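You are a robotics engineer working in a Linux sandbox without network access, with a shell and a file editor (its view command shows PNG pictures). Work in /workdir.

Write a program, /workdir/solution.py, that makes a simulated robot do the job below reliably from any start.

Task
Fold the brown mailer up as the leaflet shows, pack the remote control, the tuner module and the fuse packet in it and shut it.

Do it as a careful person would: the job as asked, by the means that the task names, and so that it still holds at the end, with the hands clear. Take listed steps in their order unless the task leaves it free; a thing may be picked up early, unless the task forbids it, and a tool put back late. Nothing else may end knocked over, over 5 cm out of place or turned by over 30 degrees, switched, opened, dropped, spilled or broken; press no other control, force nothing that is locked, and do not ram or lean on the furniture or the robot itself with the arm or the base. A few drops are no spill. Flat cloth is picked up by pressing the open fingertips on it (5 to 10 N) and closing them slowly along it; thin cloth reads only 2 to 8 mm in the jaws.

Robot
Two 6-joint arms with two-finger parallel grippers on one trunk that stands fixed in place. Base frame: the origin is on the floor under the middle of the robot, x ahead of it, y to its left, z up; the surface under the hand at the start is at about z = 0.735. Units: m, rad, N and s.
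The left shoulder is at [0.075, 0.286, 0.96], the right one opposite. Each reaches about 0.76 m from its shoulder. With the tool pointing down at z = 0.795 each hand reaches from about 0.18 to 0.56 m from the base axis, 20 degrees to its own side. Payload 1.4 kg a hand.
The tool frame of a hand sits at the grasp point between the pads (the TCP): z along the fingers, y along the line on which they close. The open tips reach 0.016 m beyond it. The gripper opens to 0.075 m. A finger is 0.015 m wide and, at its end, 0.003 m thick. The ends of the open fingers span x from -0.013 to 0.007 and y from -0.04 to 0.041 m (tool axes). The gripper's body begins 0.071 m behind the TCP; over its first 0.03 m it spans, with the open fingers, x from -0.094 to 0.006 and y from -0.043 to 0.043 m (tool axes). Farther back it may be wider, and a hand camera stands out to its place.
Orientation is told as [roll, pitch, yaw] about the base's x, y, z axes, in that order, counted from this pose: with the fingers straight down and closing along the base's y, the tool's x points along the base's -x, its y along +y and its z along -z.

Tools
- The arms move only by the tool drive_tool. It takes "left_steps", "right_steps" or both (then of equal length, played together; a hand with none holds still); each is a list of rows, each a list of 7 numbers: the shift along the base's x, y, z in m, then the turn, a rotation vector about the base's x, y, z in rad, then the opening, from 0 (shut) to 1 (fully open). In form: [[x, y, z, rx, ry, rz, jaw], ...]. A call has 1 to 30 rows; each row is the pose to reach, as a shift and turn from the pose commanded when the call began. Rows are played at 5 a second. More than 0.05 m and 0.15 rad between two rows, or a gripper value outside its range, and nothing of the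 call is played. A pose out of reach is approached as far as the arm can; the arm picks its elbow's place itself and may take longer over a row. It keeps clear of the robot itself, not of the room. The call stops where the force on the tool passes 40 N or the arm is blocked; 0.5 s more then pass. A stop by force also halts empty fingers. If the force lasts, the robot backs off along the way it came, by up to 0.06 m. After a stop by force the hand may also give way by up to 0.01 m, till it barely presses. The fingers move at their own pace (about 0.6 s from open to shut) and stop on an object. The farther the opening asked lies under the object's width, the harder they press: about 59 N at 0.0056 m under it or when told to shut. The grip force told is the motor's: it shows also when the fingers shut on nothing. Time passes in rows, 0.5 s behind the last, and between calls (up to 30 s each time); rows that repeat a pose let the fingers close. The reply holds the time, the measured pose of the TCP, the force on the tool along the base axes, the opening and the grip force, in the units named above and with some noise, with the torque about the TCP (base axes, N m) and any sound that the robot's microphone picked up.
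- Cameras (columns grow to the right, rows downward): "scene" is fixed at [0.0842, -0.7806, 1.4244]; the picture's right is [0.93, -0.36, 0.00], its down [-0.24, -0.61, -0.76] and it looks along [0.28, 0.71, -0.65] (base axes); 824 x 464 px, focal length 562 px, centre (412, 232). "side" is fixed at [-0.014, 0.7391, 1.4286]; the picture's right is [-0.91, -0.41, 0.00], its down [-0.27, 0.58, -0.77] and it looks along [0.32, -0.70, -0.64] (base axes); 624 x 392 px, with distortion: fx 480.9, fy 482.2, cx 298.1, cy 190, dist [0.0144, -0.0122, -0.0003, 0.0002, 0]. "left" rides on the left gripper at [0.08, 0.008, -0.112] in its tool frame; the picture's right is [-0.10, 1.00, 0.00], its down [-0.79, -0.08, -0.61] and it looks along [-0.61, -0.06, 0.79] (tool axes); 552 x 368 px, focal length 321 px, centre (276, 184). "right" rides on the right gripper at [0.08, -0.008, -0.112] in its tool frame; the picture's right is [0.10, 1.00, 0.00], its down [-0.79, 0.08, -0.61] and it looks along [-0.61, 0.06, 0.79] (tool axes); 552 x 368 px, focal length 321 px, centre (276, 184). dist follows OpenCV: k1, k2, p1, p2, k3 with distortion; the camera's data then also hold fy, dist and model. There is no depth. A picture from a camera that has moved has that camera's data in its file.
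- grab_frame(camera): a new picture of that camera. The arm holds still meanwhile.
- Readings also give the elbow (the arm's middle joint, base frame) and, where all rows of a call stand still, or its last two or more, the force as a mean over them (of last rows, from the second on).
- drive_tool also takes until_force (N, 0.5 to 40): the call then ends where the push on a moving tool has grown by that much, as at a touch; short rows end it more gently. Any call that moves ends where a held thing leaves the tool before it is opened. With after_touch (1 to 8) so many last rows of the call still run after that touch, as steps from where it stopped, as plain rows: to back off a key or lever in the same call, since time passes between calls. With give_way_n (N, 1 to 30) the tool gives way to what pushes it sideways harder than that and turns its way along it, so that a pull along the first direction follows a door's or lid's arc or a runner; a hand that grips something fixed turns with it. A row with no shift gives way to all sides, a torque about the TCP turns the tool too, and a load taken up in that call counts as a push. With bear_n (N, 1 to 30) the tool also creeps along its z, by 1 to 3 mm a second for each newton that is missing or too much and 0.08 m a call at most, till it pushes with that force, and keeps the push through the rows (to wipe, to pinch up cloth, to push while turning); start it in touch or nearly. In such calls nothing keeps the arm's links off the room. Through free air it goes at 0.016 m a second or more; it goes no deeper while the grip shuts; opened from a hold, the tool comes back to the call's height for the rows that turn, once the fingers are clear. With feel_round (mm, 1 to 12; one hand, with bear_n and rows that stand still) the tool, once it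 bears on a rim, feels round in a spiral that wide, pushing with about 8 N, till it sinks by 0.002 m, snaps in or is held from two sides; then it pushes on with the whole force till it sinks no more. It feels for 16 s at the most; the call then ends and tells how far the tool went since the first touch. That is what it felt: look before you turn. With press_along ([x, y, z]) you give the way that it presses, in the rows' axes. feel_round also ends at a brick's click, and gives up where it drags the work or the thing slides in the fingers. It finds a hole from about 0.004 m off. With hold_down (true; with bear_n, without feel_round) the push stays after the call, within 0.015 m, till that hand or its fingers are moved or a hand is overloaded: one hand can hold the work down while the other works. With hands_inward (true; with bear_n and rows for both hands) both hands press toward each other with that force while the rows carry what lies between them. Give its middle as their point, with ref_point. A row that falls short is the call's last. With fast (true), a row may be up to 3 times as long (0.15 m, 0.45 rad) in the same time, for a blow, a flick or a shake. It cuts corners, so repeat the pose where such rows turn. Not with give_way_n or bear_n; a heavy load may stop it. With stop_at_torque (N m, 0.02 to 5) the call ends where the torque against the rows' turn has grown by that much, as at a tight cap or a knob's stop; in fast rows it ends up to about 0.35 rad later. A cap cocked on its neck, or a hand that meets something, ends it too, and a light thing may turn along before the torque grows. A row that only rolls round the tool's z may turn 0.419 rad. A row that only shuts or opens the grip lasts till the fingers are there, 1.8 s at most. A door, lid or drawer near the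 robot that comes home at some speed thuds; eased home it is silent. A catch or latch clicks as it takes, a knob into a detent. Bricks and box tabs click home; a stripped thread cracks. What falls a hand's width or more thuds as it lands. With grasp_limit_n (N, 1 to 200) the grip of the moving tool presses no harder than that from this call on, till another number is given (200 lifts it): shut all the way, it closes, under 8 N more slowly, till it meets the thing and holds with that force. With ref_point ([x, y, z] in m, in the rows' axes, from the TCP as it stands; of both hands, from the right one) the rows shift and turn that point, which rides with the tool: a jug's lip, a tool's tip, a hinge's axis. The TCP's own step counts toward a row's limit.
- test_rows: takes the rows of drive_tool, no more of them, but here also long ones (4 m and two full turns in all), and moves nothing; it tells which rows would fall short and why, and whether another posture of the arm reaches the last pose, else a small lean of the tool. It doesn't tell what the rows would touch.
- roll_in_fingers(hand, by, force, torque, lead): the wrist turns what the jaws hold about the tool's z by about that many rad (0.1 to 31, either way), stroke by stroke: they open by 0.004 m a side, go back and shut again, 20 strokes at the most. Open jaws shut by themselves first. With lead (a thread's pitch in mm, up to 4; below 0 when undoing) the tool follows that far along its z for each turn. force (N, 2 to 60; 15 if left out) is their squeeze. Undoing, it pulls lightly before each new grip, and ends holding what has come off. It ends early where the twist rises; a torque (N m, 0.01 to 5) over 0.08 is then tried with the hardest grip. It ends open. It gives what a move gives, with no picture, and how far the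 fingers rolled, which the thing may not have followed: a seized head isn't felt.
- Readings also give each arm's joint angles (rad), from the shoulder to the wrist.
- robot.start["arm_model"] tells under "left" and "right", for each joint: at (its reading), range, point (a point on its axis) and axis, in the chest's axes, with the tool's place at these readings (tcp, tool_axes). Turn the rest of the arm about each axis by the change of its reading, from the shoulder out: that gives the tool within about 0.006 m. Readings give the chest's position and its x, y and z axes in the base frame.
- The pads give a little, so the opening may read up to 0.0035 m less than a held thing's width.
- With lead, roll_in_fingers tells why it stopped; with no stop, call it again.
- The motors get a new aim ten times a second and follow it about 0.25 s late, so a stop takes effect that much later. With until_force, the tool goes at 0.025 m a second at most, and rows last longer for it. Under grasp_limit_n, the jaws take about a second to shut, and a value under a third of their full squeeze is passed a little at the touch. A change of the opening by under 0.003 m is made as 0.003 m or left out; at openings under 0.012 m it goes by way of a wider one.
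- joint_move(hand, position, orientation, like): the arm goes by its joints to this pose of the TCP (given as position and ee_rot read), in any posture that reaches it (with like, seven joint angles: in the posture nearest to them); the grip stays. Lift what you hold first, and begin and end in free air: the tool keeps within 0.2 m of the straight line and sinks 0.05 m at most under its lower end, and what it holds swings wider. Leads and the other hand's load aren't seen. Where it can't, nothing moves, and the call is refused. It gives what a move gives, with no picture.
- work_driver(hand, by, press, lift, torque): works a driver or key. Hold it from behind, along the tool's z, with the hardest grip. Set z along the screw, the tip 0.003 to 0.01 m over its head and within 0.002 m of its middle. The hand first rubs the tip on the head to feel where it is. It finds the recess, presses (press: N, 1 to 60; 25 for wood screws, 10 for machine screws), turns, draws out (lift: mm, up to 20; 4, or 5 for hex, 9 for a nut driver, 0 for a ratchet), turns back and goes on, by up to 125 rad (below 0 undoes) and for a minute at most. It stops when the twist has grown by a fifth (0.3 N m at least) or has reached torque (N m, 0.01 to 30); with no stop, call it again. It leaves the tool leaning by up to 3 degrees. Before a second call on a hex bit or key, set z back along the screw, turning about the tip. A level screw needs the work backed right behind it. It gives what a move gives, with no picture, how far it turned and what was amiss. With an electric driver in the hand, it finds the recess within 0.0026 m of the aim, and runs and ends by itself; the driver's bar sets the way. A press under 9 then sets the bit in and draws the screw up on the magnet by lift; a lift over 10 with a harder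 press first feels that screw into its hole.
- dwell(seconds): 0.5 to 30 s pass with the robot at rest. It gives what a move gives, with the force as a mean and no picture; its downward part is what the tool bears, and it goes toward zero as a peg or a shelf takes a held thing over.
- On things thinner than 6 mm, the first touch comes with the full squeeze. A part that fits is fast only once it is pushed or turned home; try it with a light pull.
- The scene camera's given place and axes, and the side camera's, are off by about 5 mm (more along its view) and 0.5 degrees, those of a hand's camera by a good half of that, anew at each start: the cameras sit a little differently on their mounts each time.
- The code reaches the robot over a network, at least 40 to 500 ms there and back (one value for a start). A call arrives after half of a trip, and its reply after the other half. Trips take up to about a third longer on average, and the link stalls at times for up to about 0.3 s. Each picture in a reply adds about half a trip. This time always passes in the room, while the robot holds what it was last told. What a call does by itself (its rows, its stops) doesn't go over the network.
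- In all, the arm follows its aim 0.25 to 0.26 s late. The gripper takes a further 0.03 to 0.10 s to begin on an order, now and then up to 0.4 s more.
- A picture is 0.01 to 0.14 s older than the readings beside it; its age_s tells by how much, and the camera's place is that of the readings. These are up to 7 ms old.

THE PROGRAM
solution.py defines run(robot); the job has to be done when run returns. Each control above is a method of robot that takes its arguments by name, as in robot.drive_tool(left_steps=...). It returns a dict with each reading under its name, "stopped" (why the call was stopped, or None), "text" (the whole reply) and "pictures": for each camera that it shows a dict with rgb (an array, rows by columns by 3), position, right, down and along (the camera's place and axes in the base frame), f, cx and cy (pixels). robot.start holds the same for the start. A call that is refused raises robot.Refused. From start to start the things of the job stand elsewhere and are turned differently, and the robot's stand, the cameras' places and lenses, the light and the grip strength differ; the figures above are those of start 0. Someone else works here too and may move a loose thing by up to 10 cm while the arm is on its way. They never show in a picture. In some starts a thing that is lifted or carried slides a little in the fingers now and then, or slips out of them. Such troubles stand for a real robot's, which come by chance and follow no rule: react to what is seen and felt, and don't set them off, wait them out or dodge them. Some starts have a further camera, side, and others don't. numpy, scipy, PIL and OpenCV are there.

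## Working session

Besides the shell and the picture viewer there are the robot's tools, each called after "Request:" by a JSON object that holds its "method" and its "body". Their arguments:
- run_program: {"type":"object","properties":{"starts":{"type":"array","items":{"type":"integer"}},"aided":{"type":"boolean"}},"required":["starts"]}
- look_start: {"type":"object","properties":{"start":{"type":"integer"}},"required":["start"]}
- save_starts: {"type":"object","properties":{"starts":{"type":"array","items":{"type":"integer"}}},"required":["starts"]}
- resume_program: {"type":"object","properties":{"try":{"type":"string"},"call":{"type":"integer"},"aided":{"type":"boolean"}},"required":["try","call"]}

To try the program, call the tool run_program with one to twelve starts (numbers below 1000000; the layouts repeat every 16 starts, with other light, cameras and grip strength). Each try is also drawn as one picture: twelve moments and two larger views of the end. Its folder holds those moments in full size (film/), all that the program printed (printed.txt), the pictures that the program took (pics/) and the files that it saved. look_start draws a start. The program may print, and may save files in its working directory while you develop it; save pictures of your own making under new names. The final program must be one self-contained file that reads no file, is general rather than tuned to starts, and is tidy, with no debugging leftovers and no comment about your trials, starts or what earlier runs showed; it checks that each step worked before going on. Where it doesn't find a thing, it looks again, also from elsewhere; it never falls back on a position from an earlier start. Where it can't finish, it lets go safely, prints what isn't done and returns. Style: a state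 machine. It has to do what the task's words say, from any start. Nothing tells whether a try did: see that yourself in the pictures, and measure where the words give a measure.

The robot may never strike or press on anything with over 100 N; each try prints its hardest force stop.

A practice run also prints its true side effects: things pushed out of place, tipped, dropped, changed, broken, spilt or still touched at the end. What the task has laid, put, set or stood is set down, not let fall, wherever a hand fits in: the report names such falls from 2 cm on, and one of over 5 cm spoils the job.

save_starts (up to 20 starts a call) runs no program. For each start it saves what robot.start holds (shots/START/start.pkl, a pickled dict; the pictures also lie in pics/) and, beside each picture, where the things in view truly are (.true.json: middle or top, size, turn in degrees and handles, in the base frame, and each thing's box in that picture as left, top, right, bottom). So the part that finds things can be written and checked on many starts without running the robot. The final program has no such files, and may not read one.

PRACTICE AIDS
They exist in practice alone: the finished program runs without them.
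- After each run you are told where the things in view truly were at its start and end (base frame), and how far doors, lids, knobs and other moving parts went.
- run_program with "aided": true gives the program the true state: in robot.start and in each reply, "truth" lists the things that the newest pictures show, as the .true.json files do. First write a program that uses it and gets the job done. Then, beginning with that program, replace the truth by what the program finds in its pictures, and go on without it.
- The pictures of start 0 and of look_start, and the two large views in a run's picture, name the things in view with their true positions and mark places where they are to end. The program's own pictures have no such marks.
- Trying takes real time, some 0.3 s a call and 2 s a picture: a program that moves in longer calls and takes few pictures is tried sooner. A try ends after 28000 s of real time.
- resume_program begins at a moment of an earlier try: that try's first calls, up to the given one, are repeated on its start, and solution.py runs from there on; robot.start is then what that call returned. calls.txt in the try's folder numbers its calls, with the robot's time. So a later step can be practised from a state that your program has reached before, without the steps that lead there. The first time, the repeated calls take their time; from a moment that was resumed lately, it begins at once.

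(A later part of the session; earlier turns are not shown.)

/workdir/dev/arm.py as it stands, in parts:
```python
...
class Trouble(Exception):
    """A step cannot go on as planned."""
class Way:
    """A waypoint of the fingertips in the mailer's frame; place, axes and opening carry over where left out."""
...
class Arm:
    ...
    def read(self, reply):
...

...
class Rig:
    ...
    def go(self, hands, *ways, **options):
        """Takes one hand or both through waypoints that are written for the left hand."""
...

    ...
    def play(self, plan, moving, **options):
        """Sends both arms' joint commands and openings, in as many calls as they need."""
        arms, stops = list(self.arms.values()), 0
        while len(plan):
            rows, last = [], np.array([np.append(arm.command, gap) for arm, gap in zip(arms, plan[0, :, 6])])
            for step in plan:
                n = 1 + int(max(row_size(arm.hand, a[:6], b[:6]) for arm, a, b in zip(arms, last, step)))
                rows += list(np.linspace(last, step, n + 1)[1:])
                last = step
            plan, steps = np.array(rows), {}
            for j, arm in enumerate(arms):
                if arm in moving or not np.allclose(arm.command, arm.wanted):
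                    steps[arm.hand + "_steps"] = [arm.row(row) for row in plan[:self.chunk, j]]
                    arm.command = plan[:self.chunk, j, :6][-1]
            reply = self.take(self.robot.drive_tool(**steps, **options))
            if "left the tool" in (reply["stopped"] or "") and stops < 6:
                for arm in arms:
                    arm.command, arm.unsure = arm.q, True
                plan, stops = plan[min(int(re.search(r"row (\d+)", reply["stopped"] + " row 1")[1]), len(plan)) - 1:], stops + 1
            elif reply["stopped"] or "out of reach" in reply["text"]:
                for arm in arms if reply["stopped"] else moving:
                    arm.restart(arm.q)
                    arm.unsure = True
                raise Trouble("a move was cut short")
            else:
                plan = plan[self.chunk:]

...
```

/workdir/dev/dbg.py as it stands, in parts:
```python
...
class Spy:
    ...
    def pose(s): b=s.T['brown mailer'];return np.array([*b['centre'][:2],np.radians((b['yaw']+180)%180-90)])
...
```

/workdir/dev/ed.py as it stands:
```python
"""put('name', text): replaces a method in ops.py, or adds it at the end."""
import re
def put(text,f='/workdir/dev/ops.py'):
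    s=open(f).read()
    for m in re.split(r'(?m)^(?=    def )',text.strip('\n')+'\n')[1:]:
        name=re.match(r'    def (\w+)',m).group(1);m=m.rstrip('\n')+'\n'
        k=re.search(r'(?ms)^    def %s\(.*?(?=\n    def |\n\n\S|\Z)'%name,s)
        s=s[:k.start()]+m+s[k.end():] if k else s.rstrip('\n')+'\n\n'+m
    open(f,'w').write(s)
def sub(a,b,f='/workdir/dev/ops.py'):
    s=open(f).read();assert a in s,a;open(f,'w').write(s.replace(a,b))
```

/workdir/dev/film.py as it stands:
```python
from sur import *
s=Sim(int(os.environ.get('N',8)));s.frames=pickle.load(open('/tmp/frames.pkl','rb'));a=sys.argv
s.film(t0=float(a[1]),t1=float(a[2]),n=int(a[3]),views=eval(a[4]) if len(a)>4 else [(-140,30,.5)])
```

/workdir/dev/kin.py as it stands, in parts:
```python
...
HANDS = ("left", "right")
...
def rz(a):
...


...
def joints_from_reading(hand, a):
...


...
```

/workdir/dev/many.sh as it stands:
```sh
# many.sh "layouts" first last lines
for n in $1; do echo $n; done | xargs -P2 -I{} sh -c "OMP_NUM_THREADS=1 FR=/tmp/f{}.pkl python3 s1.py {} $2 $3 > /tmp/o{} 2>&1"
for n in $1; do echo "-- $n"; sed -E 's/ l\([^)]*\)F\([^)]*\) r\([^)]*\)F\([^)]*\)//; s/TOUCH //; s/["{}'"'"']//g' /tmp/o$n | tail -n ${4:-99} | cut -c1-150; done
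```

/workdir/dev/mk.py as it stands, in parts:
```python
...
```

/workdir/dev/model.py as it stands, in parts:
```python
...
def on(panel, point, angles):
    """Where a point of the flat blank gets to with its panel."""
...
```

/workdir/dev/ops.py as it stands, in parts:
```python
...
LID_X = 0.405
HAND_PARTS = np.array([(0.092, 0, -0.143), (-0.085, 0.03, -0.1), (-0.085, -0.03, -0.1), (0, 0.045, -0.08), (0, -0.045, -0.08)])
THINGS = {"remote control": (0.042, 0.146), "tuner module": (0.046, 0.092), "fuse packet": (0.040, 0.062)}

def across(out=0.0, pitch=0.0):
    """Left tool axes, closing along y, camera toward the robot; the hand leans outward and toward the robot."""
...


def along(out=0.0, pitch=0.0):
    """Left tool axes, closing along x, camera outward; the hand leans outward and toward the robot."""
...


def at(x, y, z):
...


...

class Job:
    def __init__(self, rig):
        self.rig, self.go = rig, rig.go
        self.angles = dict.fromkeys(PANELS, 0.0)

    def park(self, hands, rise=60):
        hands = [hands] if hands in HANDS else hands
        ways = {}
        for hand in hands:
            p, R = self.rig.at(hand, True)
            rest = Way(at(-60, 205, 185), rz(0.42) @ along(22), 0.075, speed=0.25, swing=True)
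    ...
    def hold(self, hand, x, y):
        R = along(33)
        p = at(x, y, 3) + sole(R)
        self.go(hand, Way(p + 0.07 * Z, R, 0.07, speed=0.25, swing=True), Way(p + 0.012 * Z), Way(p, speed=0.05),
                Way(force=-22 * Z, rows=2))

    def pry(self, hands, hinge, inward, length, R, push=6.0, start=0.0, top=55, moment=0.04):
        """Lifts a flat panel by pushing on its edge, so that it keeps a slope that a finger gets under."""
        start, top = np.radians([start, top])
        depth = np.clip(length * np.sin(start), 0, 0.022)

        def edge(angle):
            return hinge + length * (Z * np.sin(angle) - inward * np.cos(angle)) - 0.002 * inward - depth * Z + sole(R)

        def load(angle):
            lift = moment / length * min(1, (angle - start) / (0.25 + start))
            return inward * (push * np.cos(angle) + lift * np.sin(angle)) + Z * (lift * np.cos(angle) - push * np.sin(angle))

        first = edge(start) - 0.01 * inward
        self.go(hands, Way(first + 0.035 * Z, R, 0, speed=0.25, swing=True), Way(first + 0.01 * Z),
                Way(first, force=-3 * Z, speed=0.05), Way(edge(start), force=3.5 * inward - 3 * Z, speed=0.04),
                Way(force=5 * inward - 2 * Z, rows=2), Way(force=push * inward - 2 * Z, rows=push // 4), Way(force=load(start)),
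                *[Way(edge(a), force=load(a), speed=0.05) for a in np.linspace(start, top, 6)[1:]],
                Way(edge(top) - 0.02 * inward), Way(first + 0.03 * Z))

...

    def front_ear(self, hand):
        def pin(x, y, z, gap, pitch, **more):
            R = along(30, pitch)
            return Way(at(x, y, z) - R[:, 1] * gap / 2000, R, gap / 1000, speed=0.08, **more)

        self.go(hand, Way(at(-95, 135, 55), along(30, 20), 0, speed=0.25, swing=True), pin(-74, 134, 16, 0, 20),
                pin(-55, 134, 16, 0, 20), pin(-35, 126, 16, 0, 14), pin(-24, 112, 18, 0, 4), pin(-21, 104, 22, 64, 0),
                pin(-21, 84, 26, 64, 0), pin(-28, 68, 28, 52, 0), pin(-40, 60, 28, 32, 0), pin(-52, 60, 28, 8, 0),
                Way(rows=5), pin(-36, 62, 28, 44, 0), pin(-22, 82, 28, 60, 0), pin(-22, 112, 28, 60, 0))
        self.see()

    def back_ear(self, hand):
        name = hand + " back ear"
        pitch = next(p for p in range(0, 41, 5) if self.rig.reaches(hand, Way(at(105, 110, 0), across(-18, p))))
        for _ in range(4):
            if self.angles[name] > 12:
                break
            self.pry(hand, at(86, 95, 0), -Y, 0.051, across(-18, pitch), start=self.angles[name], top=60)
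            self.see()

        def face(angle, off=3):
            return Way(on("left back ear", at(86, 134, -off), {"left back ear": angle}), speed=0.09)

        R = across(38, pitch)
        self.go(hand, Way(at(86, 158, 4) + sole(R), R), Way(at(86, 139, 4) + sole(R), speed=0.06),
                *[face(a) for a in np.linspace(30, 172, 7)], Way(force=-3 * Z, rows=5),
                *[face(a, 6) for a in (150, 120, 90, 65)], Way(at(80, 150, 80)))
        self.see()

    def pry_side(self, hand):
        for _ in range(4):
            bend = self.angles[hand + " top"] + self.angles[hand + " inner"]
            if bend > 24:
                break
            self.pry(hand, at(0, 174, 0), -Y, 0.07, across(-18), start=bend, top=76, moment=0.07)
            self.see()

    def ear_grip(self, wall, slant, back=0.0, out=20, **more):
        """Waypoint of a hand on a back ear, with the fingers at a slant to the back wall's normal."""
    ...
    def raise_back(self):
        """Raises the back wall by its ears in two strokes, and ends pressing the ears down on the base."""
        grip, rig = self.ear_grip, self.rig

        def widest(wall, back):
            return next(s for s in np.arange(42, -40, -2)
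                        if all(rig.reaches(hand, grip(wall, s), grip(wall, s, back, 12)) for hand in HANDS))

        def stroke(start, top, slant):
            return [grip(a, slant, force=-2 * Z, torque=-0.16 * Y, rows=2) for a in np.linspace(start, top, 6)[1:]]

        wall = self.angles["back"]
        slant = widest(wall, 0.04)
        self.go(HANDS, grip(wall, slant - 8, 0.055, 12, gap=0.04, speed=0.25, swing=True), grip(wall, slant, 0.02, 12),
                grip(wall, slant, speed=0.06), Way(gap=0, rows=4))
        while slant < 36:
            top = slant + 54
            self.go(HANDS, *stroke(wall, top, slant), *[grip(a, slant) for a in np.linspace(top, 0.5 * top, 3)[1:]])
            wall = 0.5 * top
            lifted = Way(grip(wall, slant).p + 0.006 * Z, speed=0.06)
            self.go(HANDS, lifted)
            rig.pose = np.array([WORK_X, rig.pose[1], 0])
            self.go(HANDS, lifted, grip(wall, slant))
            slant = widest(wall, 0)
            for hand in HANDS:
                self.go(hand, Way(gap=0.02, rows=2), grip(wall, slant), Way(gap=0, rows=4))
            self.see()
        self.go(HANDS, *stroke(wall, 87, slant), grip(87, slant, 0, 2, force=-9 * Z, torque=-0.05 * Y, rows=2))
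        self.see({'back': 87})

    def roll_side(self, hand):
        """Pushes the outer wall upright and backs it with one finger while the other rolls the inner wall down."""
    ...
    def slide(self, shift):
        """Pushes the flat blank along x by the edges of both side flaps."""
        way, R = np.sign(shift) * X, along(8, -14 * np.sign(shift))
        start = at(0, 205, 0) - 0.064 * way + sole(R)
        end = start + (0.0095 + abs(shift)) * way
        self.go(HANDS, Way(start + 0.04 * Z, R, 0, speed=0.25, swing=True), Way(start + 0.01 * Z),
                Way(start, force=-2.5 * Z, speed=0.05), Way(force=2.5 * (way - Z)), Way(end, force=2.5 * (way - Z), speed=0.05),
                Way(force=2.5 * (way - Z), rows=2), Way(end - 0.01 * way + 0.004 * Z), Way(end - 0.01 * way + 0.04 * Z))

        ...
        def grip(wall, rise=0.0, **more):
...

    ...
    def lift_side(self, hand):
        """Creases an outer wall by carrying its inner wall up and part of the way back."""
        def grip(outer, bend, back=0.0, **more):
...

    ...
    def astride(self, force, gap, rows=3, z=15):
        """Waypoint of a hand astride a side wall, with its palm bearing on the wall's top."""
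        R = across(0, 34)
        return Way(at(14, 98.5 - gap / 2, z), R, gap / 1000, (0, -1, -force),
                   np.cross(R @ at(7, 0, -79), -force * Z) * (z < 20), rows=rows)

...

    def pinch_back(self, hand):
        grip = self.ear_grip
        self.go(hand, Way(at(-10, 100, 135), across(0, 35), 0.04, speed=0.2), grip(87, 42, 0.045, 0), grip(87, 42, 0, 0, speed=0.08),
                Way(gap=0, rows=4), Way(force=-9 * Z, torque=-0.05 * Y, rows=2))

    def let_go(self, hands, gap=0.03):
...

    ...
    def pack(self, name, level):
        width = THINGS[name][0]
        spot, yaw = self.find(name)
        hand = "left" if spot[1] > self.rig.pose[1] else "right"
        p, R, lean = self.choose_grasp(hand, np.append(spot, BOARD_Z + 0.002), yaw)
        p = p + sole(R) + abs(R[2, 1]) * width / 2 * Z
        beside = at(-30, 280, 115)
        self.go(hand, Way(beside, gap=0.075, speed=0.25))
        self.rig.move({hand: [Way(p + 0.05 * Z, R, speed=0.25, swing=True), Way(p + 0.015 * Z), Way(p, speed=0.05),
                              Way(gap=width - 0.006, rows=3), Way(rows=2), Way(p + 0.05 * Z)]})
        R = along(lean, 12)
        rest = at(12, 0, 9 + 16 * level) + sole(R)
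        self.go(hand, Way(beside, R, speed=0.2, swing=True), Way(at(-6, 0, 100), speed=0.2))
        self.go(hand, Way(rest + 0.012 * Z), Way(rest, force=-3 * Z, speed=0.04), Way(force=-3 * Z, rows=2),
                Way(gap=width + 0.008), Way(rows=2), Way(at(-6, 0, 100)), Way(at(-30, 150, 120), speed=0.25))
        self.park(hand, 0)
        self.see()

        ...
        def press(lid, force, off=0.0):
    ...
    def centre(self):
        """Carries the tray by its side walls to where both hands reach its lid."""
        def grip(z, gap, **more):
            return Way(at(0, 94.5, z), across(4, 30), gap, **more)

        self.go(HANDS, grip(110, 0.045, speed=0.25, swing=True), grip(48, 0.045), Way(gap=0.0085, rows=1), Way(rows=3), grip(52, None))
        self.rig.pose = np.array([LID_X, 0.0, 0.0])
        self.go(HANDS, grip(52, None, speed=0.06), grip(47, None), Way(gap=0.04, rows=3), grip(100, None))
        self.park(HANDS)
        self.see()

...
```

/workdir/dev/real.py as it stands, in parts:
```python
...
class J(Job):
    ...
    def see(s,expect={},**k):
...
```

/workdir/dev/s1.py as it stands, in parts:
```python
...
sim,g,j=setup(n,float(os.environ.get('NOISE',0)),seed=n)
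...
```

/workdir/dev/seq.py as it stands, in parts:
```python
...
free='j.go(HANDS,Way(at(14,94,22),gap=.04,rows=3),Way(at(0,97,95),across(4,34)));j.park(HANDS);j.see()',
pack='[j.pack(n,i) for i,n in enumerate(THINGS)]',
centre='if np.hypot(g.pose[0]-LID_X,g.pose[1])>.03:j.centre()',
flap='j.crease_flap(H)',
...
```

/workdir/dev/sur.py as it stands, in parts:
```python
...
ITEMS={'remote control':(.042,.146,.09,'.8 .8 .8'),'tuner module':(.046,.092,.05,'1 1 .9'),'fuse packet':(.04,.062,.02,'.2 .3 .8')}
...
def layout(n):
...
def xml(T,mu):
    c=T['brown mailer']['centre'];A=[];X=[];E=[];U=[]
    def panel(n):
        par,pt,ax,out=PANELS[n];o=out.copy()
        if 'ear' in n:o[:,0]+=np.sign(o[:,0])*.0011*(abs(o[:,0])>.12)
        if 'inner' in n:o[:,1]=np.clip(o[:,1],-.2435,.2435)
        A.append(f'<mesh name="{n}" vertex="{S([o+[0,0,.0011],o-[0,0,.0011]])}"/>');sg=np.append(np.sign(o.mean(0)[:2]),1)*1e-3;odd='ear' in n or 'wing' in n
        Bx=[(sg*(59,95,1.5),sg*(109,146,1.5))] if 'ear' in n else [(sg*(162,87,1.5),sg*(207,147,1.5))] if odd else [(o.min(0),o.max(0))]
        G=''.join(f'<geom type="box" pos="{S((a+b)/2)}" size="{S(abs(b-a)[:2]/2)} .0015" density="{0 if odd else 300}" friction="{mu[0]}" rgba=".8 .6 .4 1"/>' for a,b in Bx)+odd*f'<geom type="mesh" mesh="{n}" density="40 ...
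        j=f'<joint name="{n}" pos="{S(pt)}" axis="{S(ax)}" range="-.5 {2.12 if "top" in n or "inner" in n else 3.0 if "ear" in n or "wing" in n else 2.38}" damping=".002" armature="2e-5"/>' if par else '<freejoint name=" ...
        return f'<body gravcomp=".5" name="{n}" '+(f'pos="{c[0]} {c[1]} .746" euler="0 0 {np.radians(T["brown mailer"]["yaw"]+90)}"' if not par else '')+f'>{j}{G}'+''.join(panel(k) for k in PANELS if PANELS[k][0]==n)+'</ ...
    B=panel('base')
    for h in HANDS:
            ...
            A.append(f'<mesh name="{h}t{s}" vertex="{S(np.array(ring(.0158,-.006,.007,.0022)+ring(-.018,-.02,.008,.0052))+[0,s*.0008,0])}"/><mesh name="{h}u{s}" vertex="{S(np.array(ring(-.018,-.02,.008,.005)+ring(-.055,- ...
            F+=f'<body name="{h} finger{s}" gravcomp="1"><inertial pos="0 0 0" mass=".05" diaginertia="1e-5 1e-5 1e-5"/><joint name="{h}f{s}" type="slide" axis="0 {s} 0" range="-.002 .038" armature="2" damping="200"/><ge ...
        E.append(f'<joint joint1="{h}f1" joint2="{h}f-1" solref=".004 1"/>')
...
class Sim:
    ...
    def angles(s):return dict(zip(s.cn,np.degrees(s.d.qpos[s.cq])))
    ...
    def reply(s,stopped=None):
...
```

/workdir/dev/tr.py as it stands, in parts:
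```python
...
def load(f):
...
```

```bash
cd /workdir/dev; python3 - <<'EOF'
from tr import *
import glob
for d in ['023_start8','024_start8','025_start8','026_start8','030_start3','030_start0','030_start1','030_start6','030_start10','030_start15']:
  pg=None
  for n,k,r in load('../runs/'+d+'/log.pkl'):
    if n=='drive_tool':
      if r['stopped']:
        s=r['stopped'];h='left' if 'left hand' in s else 'right'
        S=np.array(k.get(h+'_steps',[[0]*7]))
        print(d[:3],'%.0f'%r['t'],s[11:70],'| mv %.0f'%(abs(S[:,:3]).max()*1e3),'gaps',np.round(S[:,6]*75)[:int(re.search(r'row (\d+)',s+' row 1')[1])][-6:],'was %.1f now %.1f'%(pg[h]*1e3,r[h+'_finger_gap']*1e3))
      pg={h:r[h+'_finger_gap'] for h in HANDS}
EOF
```

```text
023 261 row 8 (right hand): the held thing left the tool; the comma | mv 21 gaps [33. 26. 22. 18. 14. 14.] was 53.0 now 12.9
023 273 row 4 (right hand): the held thing left the tool; the comma | mv 6 gaps [10. 10. 10. 10.] was 15.1 now 10.5
023 275 row 2 (right hand): the held thing left the tool; the comma | mv 57 gaps [10. 10.] was 10.5 now 9.7
023 283 row 4 (right hand): the held thing left the tool; the comma | mv 6 gaps [9. 9. 9. 9.] was 15.0 now 8.8
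024 276 row 7 (right hand): the held thing left the tool; the comma | mv 5 gaps [17. 17.  9.  9.  9.  9.] was 15.3 now 9.2
024 283 row 1 (right hand): the held thing left the tool; the comma | mv 26 gaps [9.] was 9.2 now 9.2
024 325 row 8 (left hand): the held thing left the tool; the comman | mv 21 gaps [33. 26. 22. 18. 14. 14.] was 55.3 now 12.3
024 338 row 7 (left hand): the held thing left the tool; the comman | mv 19 gaps [17. 17.  9.  9.  9.  9.] was 14.0 now 9.2
024 352 row 8 (left hand): the held thing left the tool; the comman | mv 23 gaps [9. 9. 9. 9. 9. 9.] was 9.4 now 9.2
025 292 row 4 (right hand): the held thing left the tool; the comma | mv 75 gaps [17. 17. 17. 17.] was 18.5 now 16.6
026 318 row 8 (left hand): the held thing left the tool; the comman | mv 21 gaps [33. 26. 22. 18. 14. 14.] was 53.6 now 12.9
026 329 row 6 (left hand): the held thing left the tool; the comman | mv 33 gaps [10. 10. 10. 10. 10. 10.] was 10.1 now 9.6
030 184 row 25 (right hand): the held thing left the tool; the comm | mv 193 gaps [58. 52. 32.  8.  8.  8.] was 74.5 now 5.9
030 311 row 8 (right hand): the held thing left the tool; the comma | mv 10 gaps [33. 26. 22. 18. 14. 14.] was 55.1 now 15.1
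030 319 row 20 (right hand): the held thing left the tool; the comm | mv 78 gaps [34. 27. 21. 14. 10. 10.] was 15.1 now 13.0
030 321 row 1 (right hand): the held thing left the tool; the comma | mv 3 gaps [10.] was 13.0 now 10.3
030 369 row 8 (left hand): the held thing left the tool; the comman | mv 17 gaps [33. 26. 22. 18. 14. 14.] was 55.4 now 12.4
030 377 row 19 (left hand): the held thing left the tool; the comma | mv 77 gaps [34. 27. 21. 14. 10. 10.] was 13.2 now 10.5
030 311 row 7 (left hand): the held thing left the tool; the comman | mv 21 gaps [33. 26. 22. 18. 14. 14.] was 47.6 now 12.6
030 385 row 4 (left hand): the force on the tool passed its limit a | mv 86 gaps [14. 14. 14. 34.] was 14.3 now 34.3
030 298 row 9 (right hand): the force on the tool passed its limit  | mv 71 gaps [75. 75. 75. 75. 75. 75.] was 75.0 now 75.0
030 288 row 11 (left hand): the force on the tool passed its limit  | mv 165 gaps [63. 70. 70. 70. 70. 70.] was 30.5 now 70.3
030 35 row 16 (left hand): the force on the tool passed its limit  | mv 206 gaps [0. 0. 0. 0. 0. 0.] was 75.1 now 0.0
```

```bash
cd /workdir/dev; cat ../runs/030_start15/log.txt | cut -c1-420; python3 - <<'EOF'
from tr import *
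np.set_printoptions(precision=2)
for n,k,r in load('../runs/030_start15/log.pkl'):
    if n in('drive_tool','dwell') and r['t']>15:
        print('%.1f'%r['t'],{x:len(v) for x,v in k.items() if 'steps' in x},*[(np.round(np.array(r[h+'_position'])*1e3),r[h+'_contact_force']) for h in HANDS], joints_from_reading('left',r['left_joint angles']))
    if n=='note' and k=='see':print({h:np.round(a[2]*1e3) for h,a in r['arms'].items()},r['pose'])
EOF
python3 pv.py 030_start15 30 37
```

```text
14 offset (6,-7,-17)
18 == slide 15
27 <module> l(-8,-0,-4)F(-1,-0,-1) r(-3,1,1)F(0,0,0) (378,40,0) 0 
27 == side1 22
35 ! stopped in row 16 (left hand): the force on the tool passed its limit at 40 N (the readings are from after the stop); the commanded pose is now the measured one
35 TROUBLE Trouble('a move was cut short') ['back_ear', 'pry', 'go', 'move', 'play']
37 run l(-0,-0,0)F(-1,0,-0) r(-1,2,1)F(-0,-2,6) (378,40,0) 0 
17.5 {'left_steps': 11, 'right_steps': 11} (array([353., 247., 944.]), [1.8, -0.4, 1.4]) (array([ 351., -175.,  944.]), [2.5, 1.3, 1.4]) [-0.1   0.07  0.32 -0.5  -0.37 -1.11]
22.4 {'left_steps': 21, 'right_steps': 21} (array([451., 248., 802.]), [-0.5, -0.1, -0.2]) (array([ 451., -173.,  804.]), [-0.1, 0.0, -2.1]) [-0.2   0.51  0.36 -1.05 -0.11 -1.5 ]
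25.2 {'left_steps': 11, 'right_steps': 11} (array([345., 249., 940.]), [-1.0, -0.5, -1.4]) (array([ 349., -176.,  946.]), [0.2, 0.0, 0.1]) [-0.1   0.07  0.33 -0.48 -0.37 -1.11]
26.9 {} (array([345., 249., 940.]), [1.4, 0.1, -1.3]) (array([ 349., -176.,  946.]), [1.2, 0.9, -0.7]) [-0.1   0.07  0.33 -0.48 -0.37 -1.11]
{'left': array([ -5.,  -2.,  -1., -85.,  33., 114., -14.,  -5.,  -1.,  -2.,  -1.,   2.,  -3.,   6.,   1.]), 'right': array([ -6.,  -5.,   0., -59.,  -9., -18., -11.,  -4.,  -2.,  -1.,   2.,   5.,   2.,   0.,  -0.])} [ 0.38  0.03 -0.02]
31.1 {'right_steps': 18} (array([345., 249., 941.]), [0.1, -0.3, -0.8]) (array([412., -32., 757.]), [-1.2, -2.3, 24.1]) [-0.1   0.07  0.33 -0.48 -0.37 -1.11]
34.9 {'left_steps': 30} (array([462., 201., 766.]), [-0.6, 0.0, -0.3]) (array([416., -27., 761.]), [-0.4, -1.6, 6.0]) [-0.34  1.05 -0.42 -0.51  0.31  0.22]
36.6 {} (array([462., 201., 766.]), [0.6, -0.2, -0.1]) (array([416., -27., 762.]), [-0.3, -0.4, 3.9]) [-0.34  1.05 -0.42 -0.51  0.31  0.22]
{'left': array([ -5.,  -2.,  -1., -85.,  33., 114., -14.,  -5.,  -1.,  -2.,  -1.,   2.,  -3.,   6.,   1.]), 'right': array([ -6.,  -5.,   0., -59.,  -9., -18., -11.,  -4.,  -2.,  -1.,   2.,   5.,   2.,   0.,  -0.])} [ 0.38  0.03 -0.02]
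```

View /workdir/v.png

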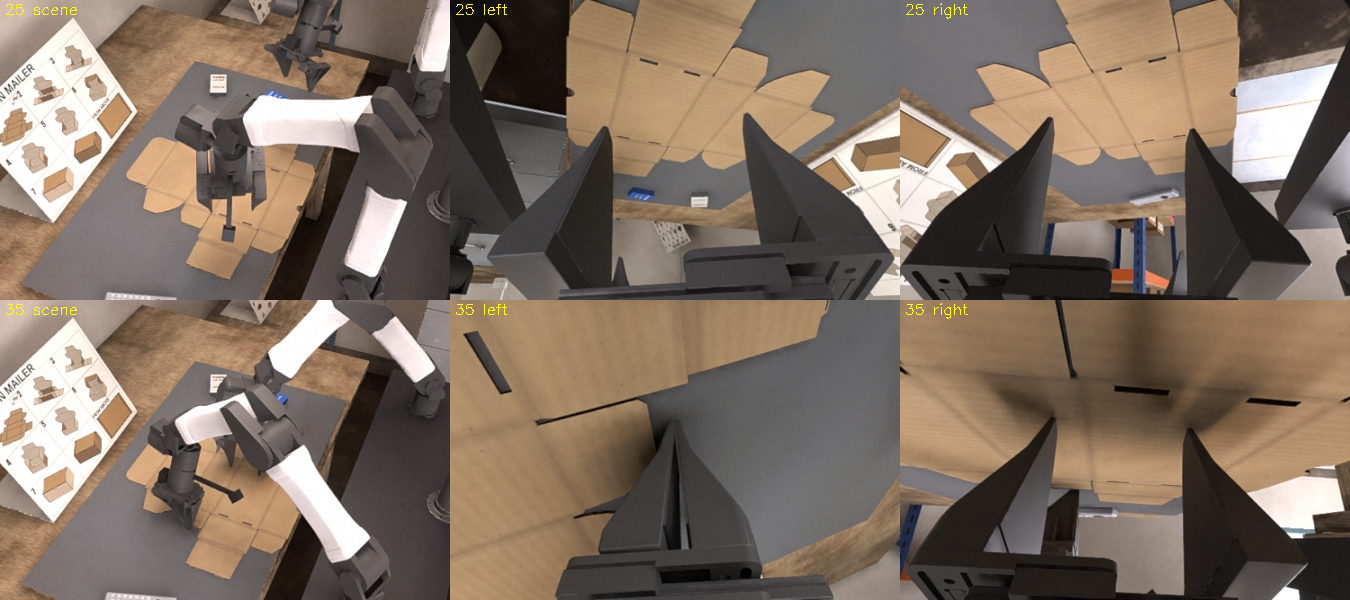

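```bash
cd /workdir/dev; ls ../runs/030_start15; python3 - <<'EOF'
from tr import *
import glob
np.set_printoptions(precision=0)
for d in sorted(glob.glob('../runs/0*')):
  try:L=load(d+'/log.pkl')
  except Exception:continue
  p=None
  for x in L:
    if len(x)!=3:continue
    n,k,r=x
    if n in('drive_tool','dwell'):
      if r['stopped'] and 'force' in r['stopped'] and p:
        s=r['stopped'];h='left' if 'left hand' in s else 'right'
        S=np.array(k.get(h+'_steps',[[0]*7]));i=int(re.search(r'row (\d+)',s+' row 1')[1])
        print(d[8:],'%.0f'%r['t'],s[11:30],s[75:130] if 'back' in s else '','dz',S[max(0,i-4):i,2]*1e3,'moved',(np.array(r[h+'_position'])-p[h+'_position'])*1e3,'F',np.array(p[h+'_contact_force']),np.array(r[h+'_contact_force']))
      p=r
EOF
```

```text
calls.txt
film
film.png
log.pkl
log.txt
pics
printed.txt
solution.py
006_start11 32 row 4 (right hand):  dz [10. 12. 13. 14.] moved [-3. 15.  1.] F [-2. -0.  4.] [-0. -0.  1.]
006_start5 31 row 4 (right hand):  dz [14. 16. 17. 16.] moved [ 3. 14.  2.] F [-0. -2.  9.] [1. 1. 1.]
006_start7 37 row 5 (right hand):  dz [ 9. 11. 13. 15.] moved [ 3. 17.  6.] F [-0. -0. 10.] [-0. -0. -0.]
006_start8 22 row 4 (right hand):  dz [16. 16. 17. 18.] moved [ 4. 14.  5.] F [-2.  0.  3.] [-2.  1.  1.]
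006_start8 28 row 3 (right hand):  dz [10. 11.  9.] moved [-0.  7.  0.] F [-2. -2.  7.] [-0.  1.  1.]
007_start13 41 row 7 (right hand):  dz [-51. -36. -23. -14.] moved [  0.  35. -43.] F [-0.  1. -2.] [-0.  1.  1.]
009_start11 24 row 11 (left hand):  dz [-130. -142. -167. -167.] moved [ 204.  -41. -131.] F [ 2. -1.  0.] [-1. -1.  1.]
012_start3 25 row 13 (right hand)  dz [-136. -152. -143. -143.] moved [-111.  134. -125.] F [ 2.  2. -0.] [-0. -0.  0.]
016_start8 240 row 6 (right hand):  dz [-41. -41. -41. -41.] moved [ 1. -0.  0.] F [-12.  -8.  22.] [-6. -5.  8.]
017_start8 270 row 10 (right hand)  dz [-32. -32. -32. -32.] moved [ -8.  -0. -19.] F [-9. -3. 18.] [-2. -1.  6.]
018_start8 243 row 9 (left hand):   dz [-113. -109. -107. -100.] moved [  37.   28. -111.] F [-2. -1. -0.] [-1. -2.  0.]
030_start1 385 row 4 (left hand):   dz [-15. -32. -50. -52.] moved [  1. -12. -24.] F [-0.  4.  3.] [-1. -2.  4.]
030_start10 288 row 11 (left hand):  dz [-129. -131. -127. -120.] moved [  71.   42. -109.] F [ 0. -1.  0.] [-1. -1. -0.]
030_start15 35 row 16 (left hand):  dz [-189. -206. -197. -198.] moved [ 117.  -48. -174.] F [ 0. -0. -1.] [-1.  0. -0.]
030_start6 298 row 9 (right hand):  dz [-52. -61. -71. -71.] moved [16. -3.  0.] F [-4. -7.  9.] [-1.  0.  4.]
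```

```bash
cd /workdir/dev; python3 - <<'EOF'
from sur import *
for n in range(16):
    T=layout(n);c=np.array(T['brown mailer']['centre'][:2])
    print(n,(c*1e3).astype(int),*[(k[:1],*((np.array(T[k]['centre'][:2]))*1e3).round().astype(int).tolist(),int(T[k]['yaw'])) for k in ITEMS if k in T])
EOF
```

```text
0 [317 -20] ('r', 418, 393, 67) ('t', 506, -393, 96) ('f', 272, -408, -114)
1 [ 409 -105] ('r', 395, 272, 8) ('t', 574, -333, -23) ('f', 409, -456, 109)
2 [410 -87] ('r', 469, 340, -163) ('t', 599, -318, 122) ('f', 389, -507, 56)
3 [362 100] ('r', 403, 491, 94) ('t', 561, -256, 95) ('f', 282, -236, 47)
4 [317 -20] ('r', 407, 367, -4) ('t', 477, -262, 171) ('f', 402, -429, 85)
5 [417 -20] ('r', 424, 367, -68) ('t', 599, -338, 10) ('f', 553, -439, 62)
6 [310 -45] ('r', 323, 356, -44) ('t', 469, -282, -169) ('f', 266, -371, -103)
7 [412 -28] ('r', 399, 334, 65) ('t', 544, -389, 32) ('f', 380, -353, -96)
8 [360   5] ('r', 419, 387, -159) ('t', 575, -282, 179) ('f', 358, -346, -142)
9 [417 -20] ('r', 446, 368, -163) ('t', 620, -247, -112) ('f', 543, -434, 12)
10 [461 -34] ('r', 477, 343, 27) ('t', 625, -382, 97) ('f', 419, -420, -88)
11 [361  -5] ('r', 348, 371, 121) ('t', 524, -369, 142) ('f', 392, -407, 145)
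12 [367 -20] ('r', 410, 402, 123) ('t', 517, -240, 100) ('f', 377, -439, -29)
13 [361  -2] ('r', 435, 416, -142) ('t', 471, -368, 106) ('f', 304, -357, 150)
14 [367 -70] ('r', 370, 340, 83) ('t', 579, -333, -142) ('f', 450, -409, -147)
15 [412  40] ('r', 466, 417, 109) ('t', 615, -301, -157) ('f', 444, -306, -99)
```

```bash
cd /workdir/dev; cp ops.py /tmp/ops_030.py; python3 - <<'EOF'
from ed import *
import re
s=open('ops.py').read()
for name in('clasp','lean','pinch_back'):
    s=re.sub(r'(?ms)^    def %s\(.*?\n(?=    def )'%name,'',s)
open('ops.py','w').write(s)
sub('''

class Job:''','''

def landing(p, force):
    """Waypoints that set the fingertips down gently at p and then press."""
    return [Way(p + 0.016 * Z), Way(p + 0.006 * Z, speed=0.05), Way(p, speed=0.016), Way(force=-3 * Z, rows=2),
            Way(force=-force * Z, rows=1 + force // 12)]


class Job:''')
sub('''Way(p + 0.012 * Z), Way(p, speed=0.05),
                Way(force=-22 * Z, rows=2))''','''*landing(p, 22))''')
sub('''Way(first + 0.01 * Z),
                Way(first, force=-3 * Z, speed=0.05), Way(edge''','''*landing(first, 3),
                Way(edge''')
sub('''Way(start + 0.01 * Z),
                Way(start, force=-2.5 * Z, speed=0.05), Way(force''','''*landing(start, 2.5),
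                Way(force''')
sub('''Way(rest + 0.012 * Z), Way(rest, force=-3 * Z, speed=0.04), Way(force=-3 * Z, rows=2),''','''*landing(rest, 3),''')
put('''
    def front_ear(self, hand):
        """Leads a front ear round with one finger, then pinches it flat on its wall so that it stays square to it."""
        def pin(angle, gap, pitch, push=3.0):
            R, turn = along(30, pitch), rz(-np.radians(angle))
            p = at(-56.5, 95, 18 + angle / 15) + turn @ at(-2 - 5 * np.sin(np.radians(angle)), 32, 0)
            return Way(p - R[:, 1] * gap / 2000, R, gap / 1000, push * turn[:, 0], speed=0.06, rows=2)

        start = min(self.angles[hand + " front ear"], 50)
        first = pin(start, 36, 20, 0).p + rz(-np.radians(start)) @ at(-18, 6, 0)
        self.go(hand, Way(first + at(-15, 5, 45), along(30, 20), 0.036, speed=0.25, swing=True), Way(first, speed=0.08),
                pin(start, 36, 20, 0), *[pin(a, 36 + a / 5, 20 - a / 5) for a in np.linspace(start, 100, 5)[1:]],
                pin(118, 56, 0), pin(134, 52, 0), pin(148, 38, 0, 2), pin(162, 22, 0, 1), pin(174, 8, 0, 0), Way(rows=4),
                pin(140, 44, 0, 0), pin(105, 56, 0, 0), Way(at(-52, 115, 26)))
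        self.see()

    def span(self, hand):
        """Keeps both long walls upright: the palm bears on the front ear while the fingertips pinch the back ear."""
        R, push = across(0, 45), np.array([2, 0, -12])
        load = {"force": push, "torque": np.cross(R @ PALM_EDGE, push)}
        self.go(hand, Way(gap=0.046, rows=2), Way(at(20, 95, 31), R, speed=0.04), Way(gap=0.013, rows=3),
                Way(at(20, 95, 18), speed=0.025), Way(rows=3, **load), Way(rows=2, **load), Way(gap=0, rows=4, **load),
                Way(force=push - 11 * Z, torque=load["torque"], rows=2))
        self.see()

    def lock_side(self, hand):
        """Works the top crease, then sweeps the tabs over their slots under load and presses till they click."""
        press, self.rig.heard = self.astride, ""
        for attempt, force in enumerate((29, 31, 33, 31, 33, 35)):
            if attempt % 2 == 0:
                self.go(hand, press(15, 14, 4), press(15, 34, 2), press(force, 34), press(force, 25), press(force, 34),
                        press(3, 34), press(3, 14))
            self.go(hand, press(force - 4, 14, 6), press(force - 4, 14, 2), press(force - 4, 7, 4), press(force - 4, 16),
                    press(force + 1, 16, 2), press(force + 1, 16), press(10, 16))
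            if "click" in self.rig.heard:
                return
        raise Trouble("the tabs do not click home")
''')
sub('np.cross(R @ at(7, 0, -79), -force * Z)','np.cross(R @ PALM_EDGE, -force * Z)')
sub('THINGS = ','PALM_EDGE = np.array([0.007, 0, -0.079])\nTHINGS = ')
sub('''            if "left the tool" in (reply["stopped"] or "") and stops < 6:
                for arm in arms:
                    arm.command, arm.unsure = arm.q, True
                plan, stops = plan[min(int(re.search(r"row (\\d+)", reply["stopped"] + " row 1")[1]), len(plan)) - 1:], stops + 1
''','''            why = reply["stopped"] or ""
            stops += 1 if "left the tool" in why else 3 if why else 0
            if why and stops < 8:
                plan = plan[min(int(re.search(r"row (\\d+)", why + " row 1")[1]), len(plan)) - 1:]
                for arm in arms:
                    arm.command, arm.unsure = arm.q, True
                here = np.array([np.append(arm.q, gap) for arm, gap in zip(arms, plan[0, :, 6])])
                plan = np.concatenate([np.linspace(here, plan[0], 4)[1:-1], plan])
''','arm.py')
s=open('seq.py').read()
a=s.index('lift1=');b=s.index('free=')
s=s[:a]+'''span='j.span(W);j.let_go(H);j.see()',
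roll1='j.lift_side(H);j.roll_side(H)',
press1='j.lock_side(H)',
roll2='j.let_go(W);j.see();j.lift_side(W);j.roll_side(W)',
press2='j.lock_side(W)',
'''+s[b:]
p="pack='[j.pack(n,i) for i,n in enumerate(THINGS)]',\n"
s=s.replace(p,'').replace("flap='",p+"flap='")
open('seq.py','w').write(s)
sub('self.rig.pose = np.array([LID_X, 0.0, 0.0])','self.rig.pose = np.array([LID_X, np.clip(self.rig.pose[1], -0.02, 0.02), 0.0])')
EOF
sh many.sh "8 3" slide shut
```

```text
-- 8
19 back_ear (360,5,-0) -0 lbe=21
27 back_ear (360,5,-0) -0 lbe=91
37 pry_side (360,5,-0) 0 li=34
41 <module> (360,5,-0) 0 
55 back_ear (360,5,-0) -0 rbe=21
63 back_ear (360,5,-0) -0 rbe=91
73 pry_side (360,5,-0) -0 ri=32
85 front_wall (364,3,-0) 2 front=5
92 front_wall (364,3,-0) 2 front=24
101 front_wall (365,3,-0) 2 front=69
109 <module> (365,3,-0) 2 front=86
119 front_ear (365,3,-0) 2 lfe=93
126 <module> (365,2,-0) 2 front=69
131 <module> (364,2,-0) 2 front=87
140 front_ear (364,2,-0) 2 rfe=93
148 <module> (364,3,-0) 2 front=69
167 raise_back (388,2,0) 0 back=31 lbe=69 rbe=70
171 raise_back (385,1,-0) 1 back=87 lbe=88 rbe=88
176 !  right-body: (9, 23)
176 span (385,1,-0) 1 front=75 rbe=91
178 !  right-body: (9, 3)
182 !  right-body: (9, 16)
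182 <module> (384,2,0) 1 lbe=91
189 !  right-body: (9, 30)
193 !  right-body: (9, 19)
193 lift_side (384,2,1) 1 lo=37 li=14
200 !  right-body: (9, 30)
202 !  right-body: (9, 8)
202 roll_side (385,1,-0) 0 lfe=90 lo=90 lt=35 li=125
207 !  right-body: (9, 22)
213 !  right-body: (9, 24)
219 !  right-body: (9, 24), left-body: (12, 20)
224 !  right-body: (9, 22), left-body: (10, 10)
229 !  right-body: (9, 24), left-body: (8, 17)
235 !  right-body: (9, 24), left-body: (12, 20)
240 !  right-body: (9, 22), left-body: (10, 10)
246 !  right-body: (9, 24), left-body: (8, 17)
251 !  right-body: (9, 24), left-body: (5, 20)
TROUBLE the tabs do not click home [lock_side:255]
-- 3
19 back_ear (362,100,-0) 0 lbe=24
28 back_ear (362,100,-0) 0 lbe=91
37 pry_side (362,100,-0) 0 li=34
41 <module> (362,100,-0) 0 
55 back_ear (362,100,-0) 0 rbe=16
63 back_ear (362,100,-0) 0 rbe=91
73 pry_side (362,100,-0) -0 ri=32
83 !  right-body: (11, 16)
85 front_wall (367,98,-0) 2 front=6
93 front_wall (367,98,-0) 2 front=25
102 front_wall (367,98,-0) 2 front=68
110 <module> (367,98,-0) 2 front=86
117 !  sound: out of reach out of reach
TROUBLE a move was cut short [front_ear:117]
```

```bash
cd /workdir/dev; cp /tmp/f8.pkl /tmp/frames.pkl; python3 tl.py 171 177 .4; python3 film.py 171 176 4 "[(-90,10,.45),(-150,30,.4)]"
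```

```text
171.0 385,1,-0 0,0,1 front=69 back=87 lfe=93 lbe=88 li=34 rfe=93 rbe=88 ri=32 L(37,96,36|3) R(37,-96,36|3)
171.4 385,1,-0 0,0,1
171.8 385,1,-0 -0,0,1 rbe=91 R(25,-104,23|41)
172.2 385,1,-0 -0,0,1 R(22,-100,23|46)
172.6 385,1,-0 -0,0,1 rfe=90 R(14,-98,20|35)
173.0 385,1,-0 -0,0,1 rfe=86 R(15,-98,21|13)
173.4 385,1,-0 -0,0,1 rfe=93 R(18,-95,23|13)
173.8 385,1,-0 -0,0,1 front=72 rfe=96 R(24,-92,22|13)
174.2 385,1,-0 0,-0,1 R(26,-91,22|13)
174.6 385,1,-0 0,-0,1 front=75
175.0 385,1,-0 0,-0,1 rfe=93 rbe=94 R(28,-91,22|7)
175.4 385,1,-0 0,-0,1 rfe=91 rbe=91 R(28,-94,22|3)
175.8 385,1,-0 0,-0,1
176.2 385,1,-0 0,-0,1
176.6 385,1,-0 0,-0,1
177.0 384,2,-0 0,-0,1 L(28,103,23|15)
```

View /workdir/v.png

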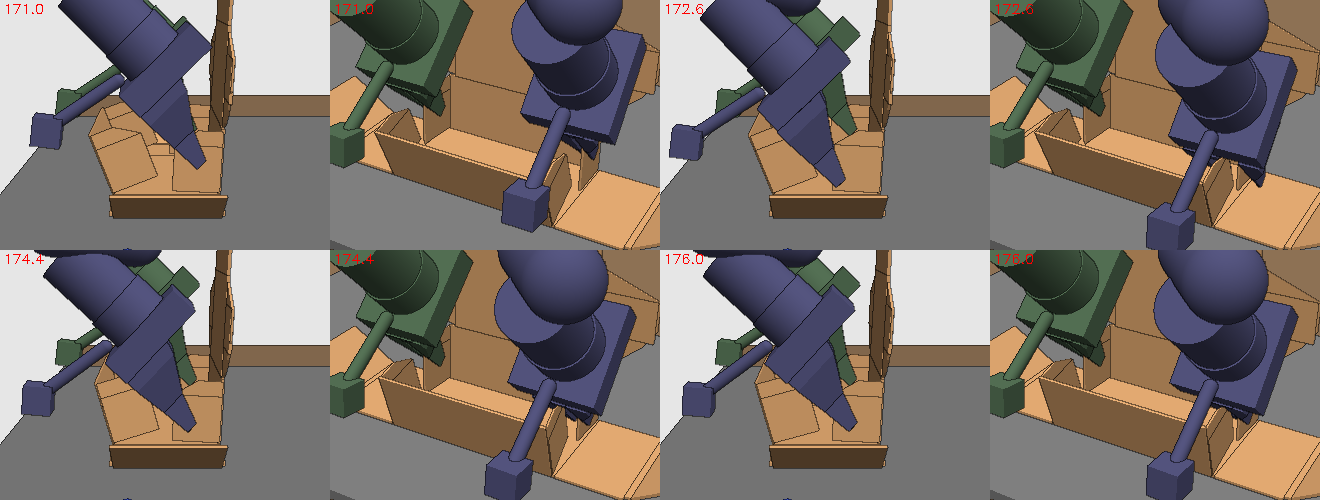

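```bash
cd /workdir/dev; python3 - <<'EOF'
from ed import *
put('''
    def span(self, hand):
        """Keeps both long walls upright: the palm drags the front ear down, then the fingertips pinch the back ear."""
        R = across(0, 45)

        def palm(wall, push=(0, 0, 0), rise=0.0, pinch=0.0, **more):
            p = on("left front ear", at(-124, 110, 1.5), {"front": wall, "left front ear": 90}) + rise * Z
            return Way(p - R @ PALM_EDGE, R, force=push - pinch * Z, torque=np.cross(R @ PALM_EDGE, push), **more)

        wall = self.angles["front"] - 2
        self.go(hand, Way(gap=0.044, rows=2), palm(wall, rise=0.018, speed=0.08), palm(wall, rise=0.005, gap=0.034, rows=2),
                palm(wall, (1, 0, -4), rows=2), palm(wall, (4, 0, -6)), palm(90, (4, 0, -7), rows=5), palm(90, (3, 0, -10), rows=3))
        self.see()
        self.go(hand, palm(90, (3, 0, -10), gap=0, rows=4), palm(90, (3, 0, -10), pinch=10, rows=3))
        self.see()
''')
sub('''        self.go(HANDS, *stroke(wall, 87, slant), grip(87, slant, 0, 2, force=-9 * Z, torque=-0.05 * Y, rows=2))
''','''        upright = Way(grip(87, slant).p + 0.003 * Z, speed=0.06)
        self.go(HANDS, *stroke(wall, 87, slant))
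        if rig.pose[0] < LID_X - 0.005:
            rig.pose = np.array([LID_X + 0.005, rig.pose[1], 0])
            self.go(HANDS, grip(87, slant, force=(2, 0, -2), torque=-0.16 * Y, speed=0.04))
        self.go(HANDS, grip(87, slant, 0, 2, force=-9 * Z, torque=-0.05 * Y, rows=2))
'''.replace('''        upright = Way(grip(87, slant).p + 0.003 * Z, speed=0.06)
''',''))
sub('Way(first + at(-15, 5, 45), along(30, 20), 0.036','Way(first + at(0, -4, 35), along(26, 12), 0.036')
sub('Way(first, speed=0.08),\n                pin','Way(first, along(30, 16), speed=0.08),\n                pin')
sub('pin(start, 36, 20, 0), *[pin(a, 36 + a / 5, 20 - a / 5)','pin(start, 36, 16, 0), *[pin(a, 36 + a / 5, 16 - a / 6)')
sub('pin(start, 36, 20, 0).p','pin(start, 36, 16, 0).p')
sub('{s*.003} -.068" size=".009 .017 .004"','{-s*.012} -.068" size=".009 .024 .004"','sur.py')
EOF
sh many.sh "8 3" fear1 shut
```

```text
-- 8
109 <module> (365,3,-0) 2 front=86
119 front_ear (365,2,-0) 2 lfe=93
126 <module> (365,2,-0) 2 front=69
131 <module> (364,2,-0) 2 front=87
140 front_ear (364,2,-0) 2 rfe=93
147 <module> (364,3,-0) 2 front=69
167 raise_back (388,1,0) 0 back=31 lbe=69 rbe=70
173 raise_back (409,1,-0) -0 back=87 lbe=88 rbe=88
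178 span (409,1,-0) -0 front=91 rfe=89 rbe=91
180 span (409,1,-0) -0 rfe=93 rbe=95
186 <module> (406,3,0) 2 back=83 lbe=91 rbe=91
197 lift_side (406,3,0) 2 lo=37 li=13
206 roll_side (406,3,-0) 2 lo=90 lt=48 li=126
239 !  sound: a click
245 <module> (406,3,-0) 2 front=87 back=87 lt=89 li=90
256 lift_side (407,3,-0) 2 ro=38 ri=10
265 roll_side (406,3,-0) 2 ro=90 rt=50 ri=124
270 !  sound: a click
282 <module> (406,3,-0) 2 rfe=90 rt=90 ri=90
300 pack (406,3,-0) 2 
318 pack (406,3,-0) 2 
341 pack (406,3,-0) 2 
356 crease_flap (404,4,-0) 1 flap=33
376 crease_wings (399,4,-0) -0 lw=54 rw=54
391 flatten_wings (399,4,-0) -0 lw=92 rw=91
397 tuck (399,4,-0) -0 back=91 lid=5 flap=130
399 tuck (399,4,-0) -0 lid=42 flap=125
401 tuck (399,4,-0) -0 back=88 lid=77 flap=110
406 tuck (398,4,-0) 0 lid=95 flap=85
412 tuck (398,4,-0) 0 lid=84 flap=94
421 press_lid (398,4,-0) 0 
-- 3
110 <module> (367,98,-0) 2 front=86
120 front_ear (370,96,-0) 1 lfe=93
127 <module> (370,96,-0) 1 front=69
132 <module> (368,95,-0) 1 front=86
141 front_ear (369,95,-0) 1 rfe=93
148 <module> (369,95,-0) 1 front=69
167 raise_back (386,95,0) 0 back=27 lbe=70 rbe=69
180 raise_back (384,93,0) 0 back=39
187 raise_back (403,93,-0) 1 back=86 lbe=87 rbe=89
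192 span (403,93,-0) 1 front=91
194 span (403,93,-0) 1 rbe=95
200 <module> (400,94,-0) 2 lbe=91 rbe=91
211 lift_side (400,94,0) 3 lo=37 li=15 rfe=91
220 roll_side (400,94,-0) 2 lo=90 lt=50 li=124
231 !  sound: a click
237 <module> (400,94,-0) 2 front=88 lt=90 li=90 rfe=93
248 lift_side (401,94,-0) 3 ro=39 ri=7
258 roll_side (402,95,-0) 4 lfe=90 ro=90 rt=50 ri=125
263 !  sound: a click
275 <module> (402,96,-0) 4 rfe=90 rt=90 ri=90
287 centre (404,18,-0) 0 
308 pack (404,18,-0) 0 
329 pack (404,18,-0) 0 
351 pack (404,18,-0) 0 
366 crease_flap (403,19,-0) -0 flap=33
386 crease_wings (400,18,-0) -2 lw=55 rw=53
401 flatten_wings (400,20,-0) -1 lw=92 rw=92
407 tuck (400,20,-0) -1 back=91 lid=5 flap=129
409 tuck (400,20,-0) -1 lid=38 flap=127
411 tuck (400,20,-0) -1 back=88 lid=76 flap=112
416 tuck (399,20,-0) -1 lid=95 flap=85
422 tuck (399,20,-0) -1 lid=84 flap=94
431 press_lid (399,20,-0) -1 
```

```bash
cd /workdir/dev; python3 - <<'EOF'
from ed import *
sub('palm(90, (3, 0, -10), gap=0, rows=4), palm(90, (3, 0, -10), pinch=10, rows=3)','palm(90, (3, 0, -9), gap=0, rows=4), palm(90, (2, 0, -8), pinch=14, rows=3)')
sub('grip(87, slant, 0, 2, force=-9 * Z, torque=-0.05 * Y, rows=2)','grip(89, slant, 0, 2, force=-12 * Z, torque=-0.1 * Y, rows=3)')
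EOF
sh many.sh "0 1" slide press2 16; python3 mk.py slide shut
```

```text
-- 0
129 <module> (358,-16,-0) -1 front=69
134 <module> (357,-16,-0) -1 front=86
144 front_ear (358,-16,-0) -1 lfe=93
151 <module> (357,-16,-0) -1 front=69
170 raise_back (388,-16,0) 0 back=32 lbe=69 rbe=70
177 raise_back (410,-16,-0) 1 back=90 lbe=87 rbe=88
181 span (410,-16,-0) 1 front=91 lbe=91
184 span (411,-16,-0) 0 lfe=89
189 <module> (410,-16,-0) 0 
201 lift_side (410,-16,-0) 0 ro=37 ri=13
210 roll_side (410,-16,-0) 0 ro=90 rt=50 ri=124
215 !  sound: a click
227 <module> (410,-16,-0) 0 lfe=93 rfe=90 rt=91 ri=90
238 lift_side (410,-15,-0) 0 lo=37 li=13
247 roll_side (412,-17,-0) -1 lfe=102 lbe=99 lo=90 lt=6 li=128
264 !  sound: a click
-- 1
134 <module> (393,-103,-0) 1 front=86
143 front_ear (393,-103,-0) 1 lfe=93
151 <module> (393,-103,-0) 1 front=68
169 raise_back (388,-103,0) -0 back=25 lbe=69 rbe=70
182 raise_back (389,-101,0) -0 back=39
188 raise_back (410,-100,-0) -1 back=89 lbe=89 rbe=87
193 span (410,-100,-0) -1 front=91 lfe=86
195 span (411,-99,-0) -1 lfe=89
201 <module> (411,-99,-0) -1 rbe=90
213 lift_side (410,-100,0) -2 ro=37 ri=12
222 roll_side (410,-100,-0) -2 ro=90 rt=50 ri=124
227 !  sound: a click
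238 <module> (410,-99,-0) -2 lfe=93 rfe=90 rt=91 ri=90
250 lift_side (410,-99,-0) -1 lo=38 li=11
259 roll_side (410,-99,-0) -1 lo=90 lt=50 li=125
269 !  sound: a click
```

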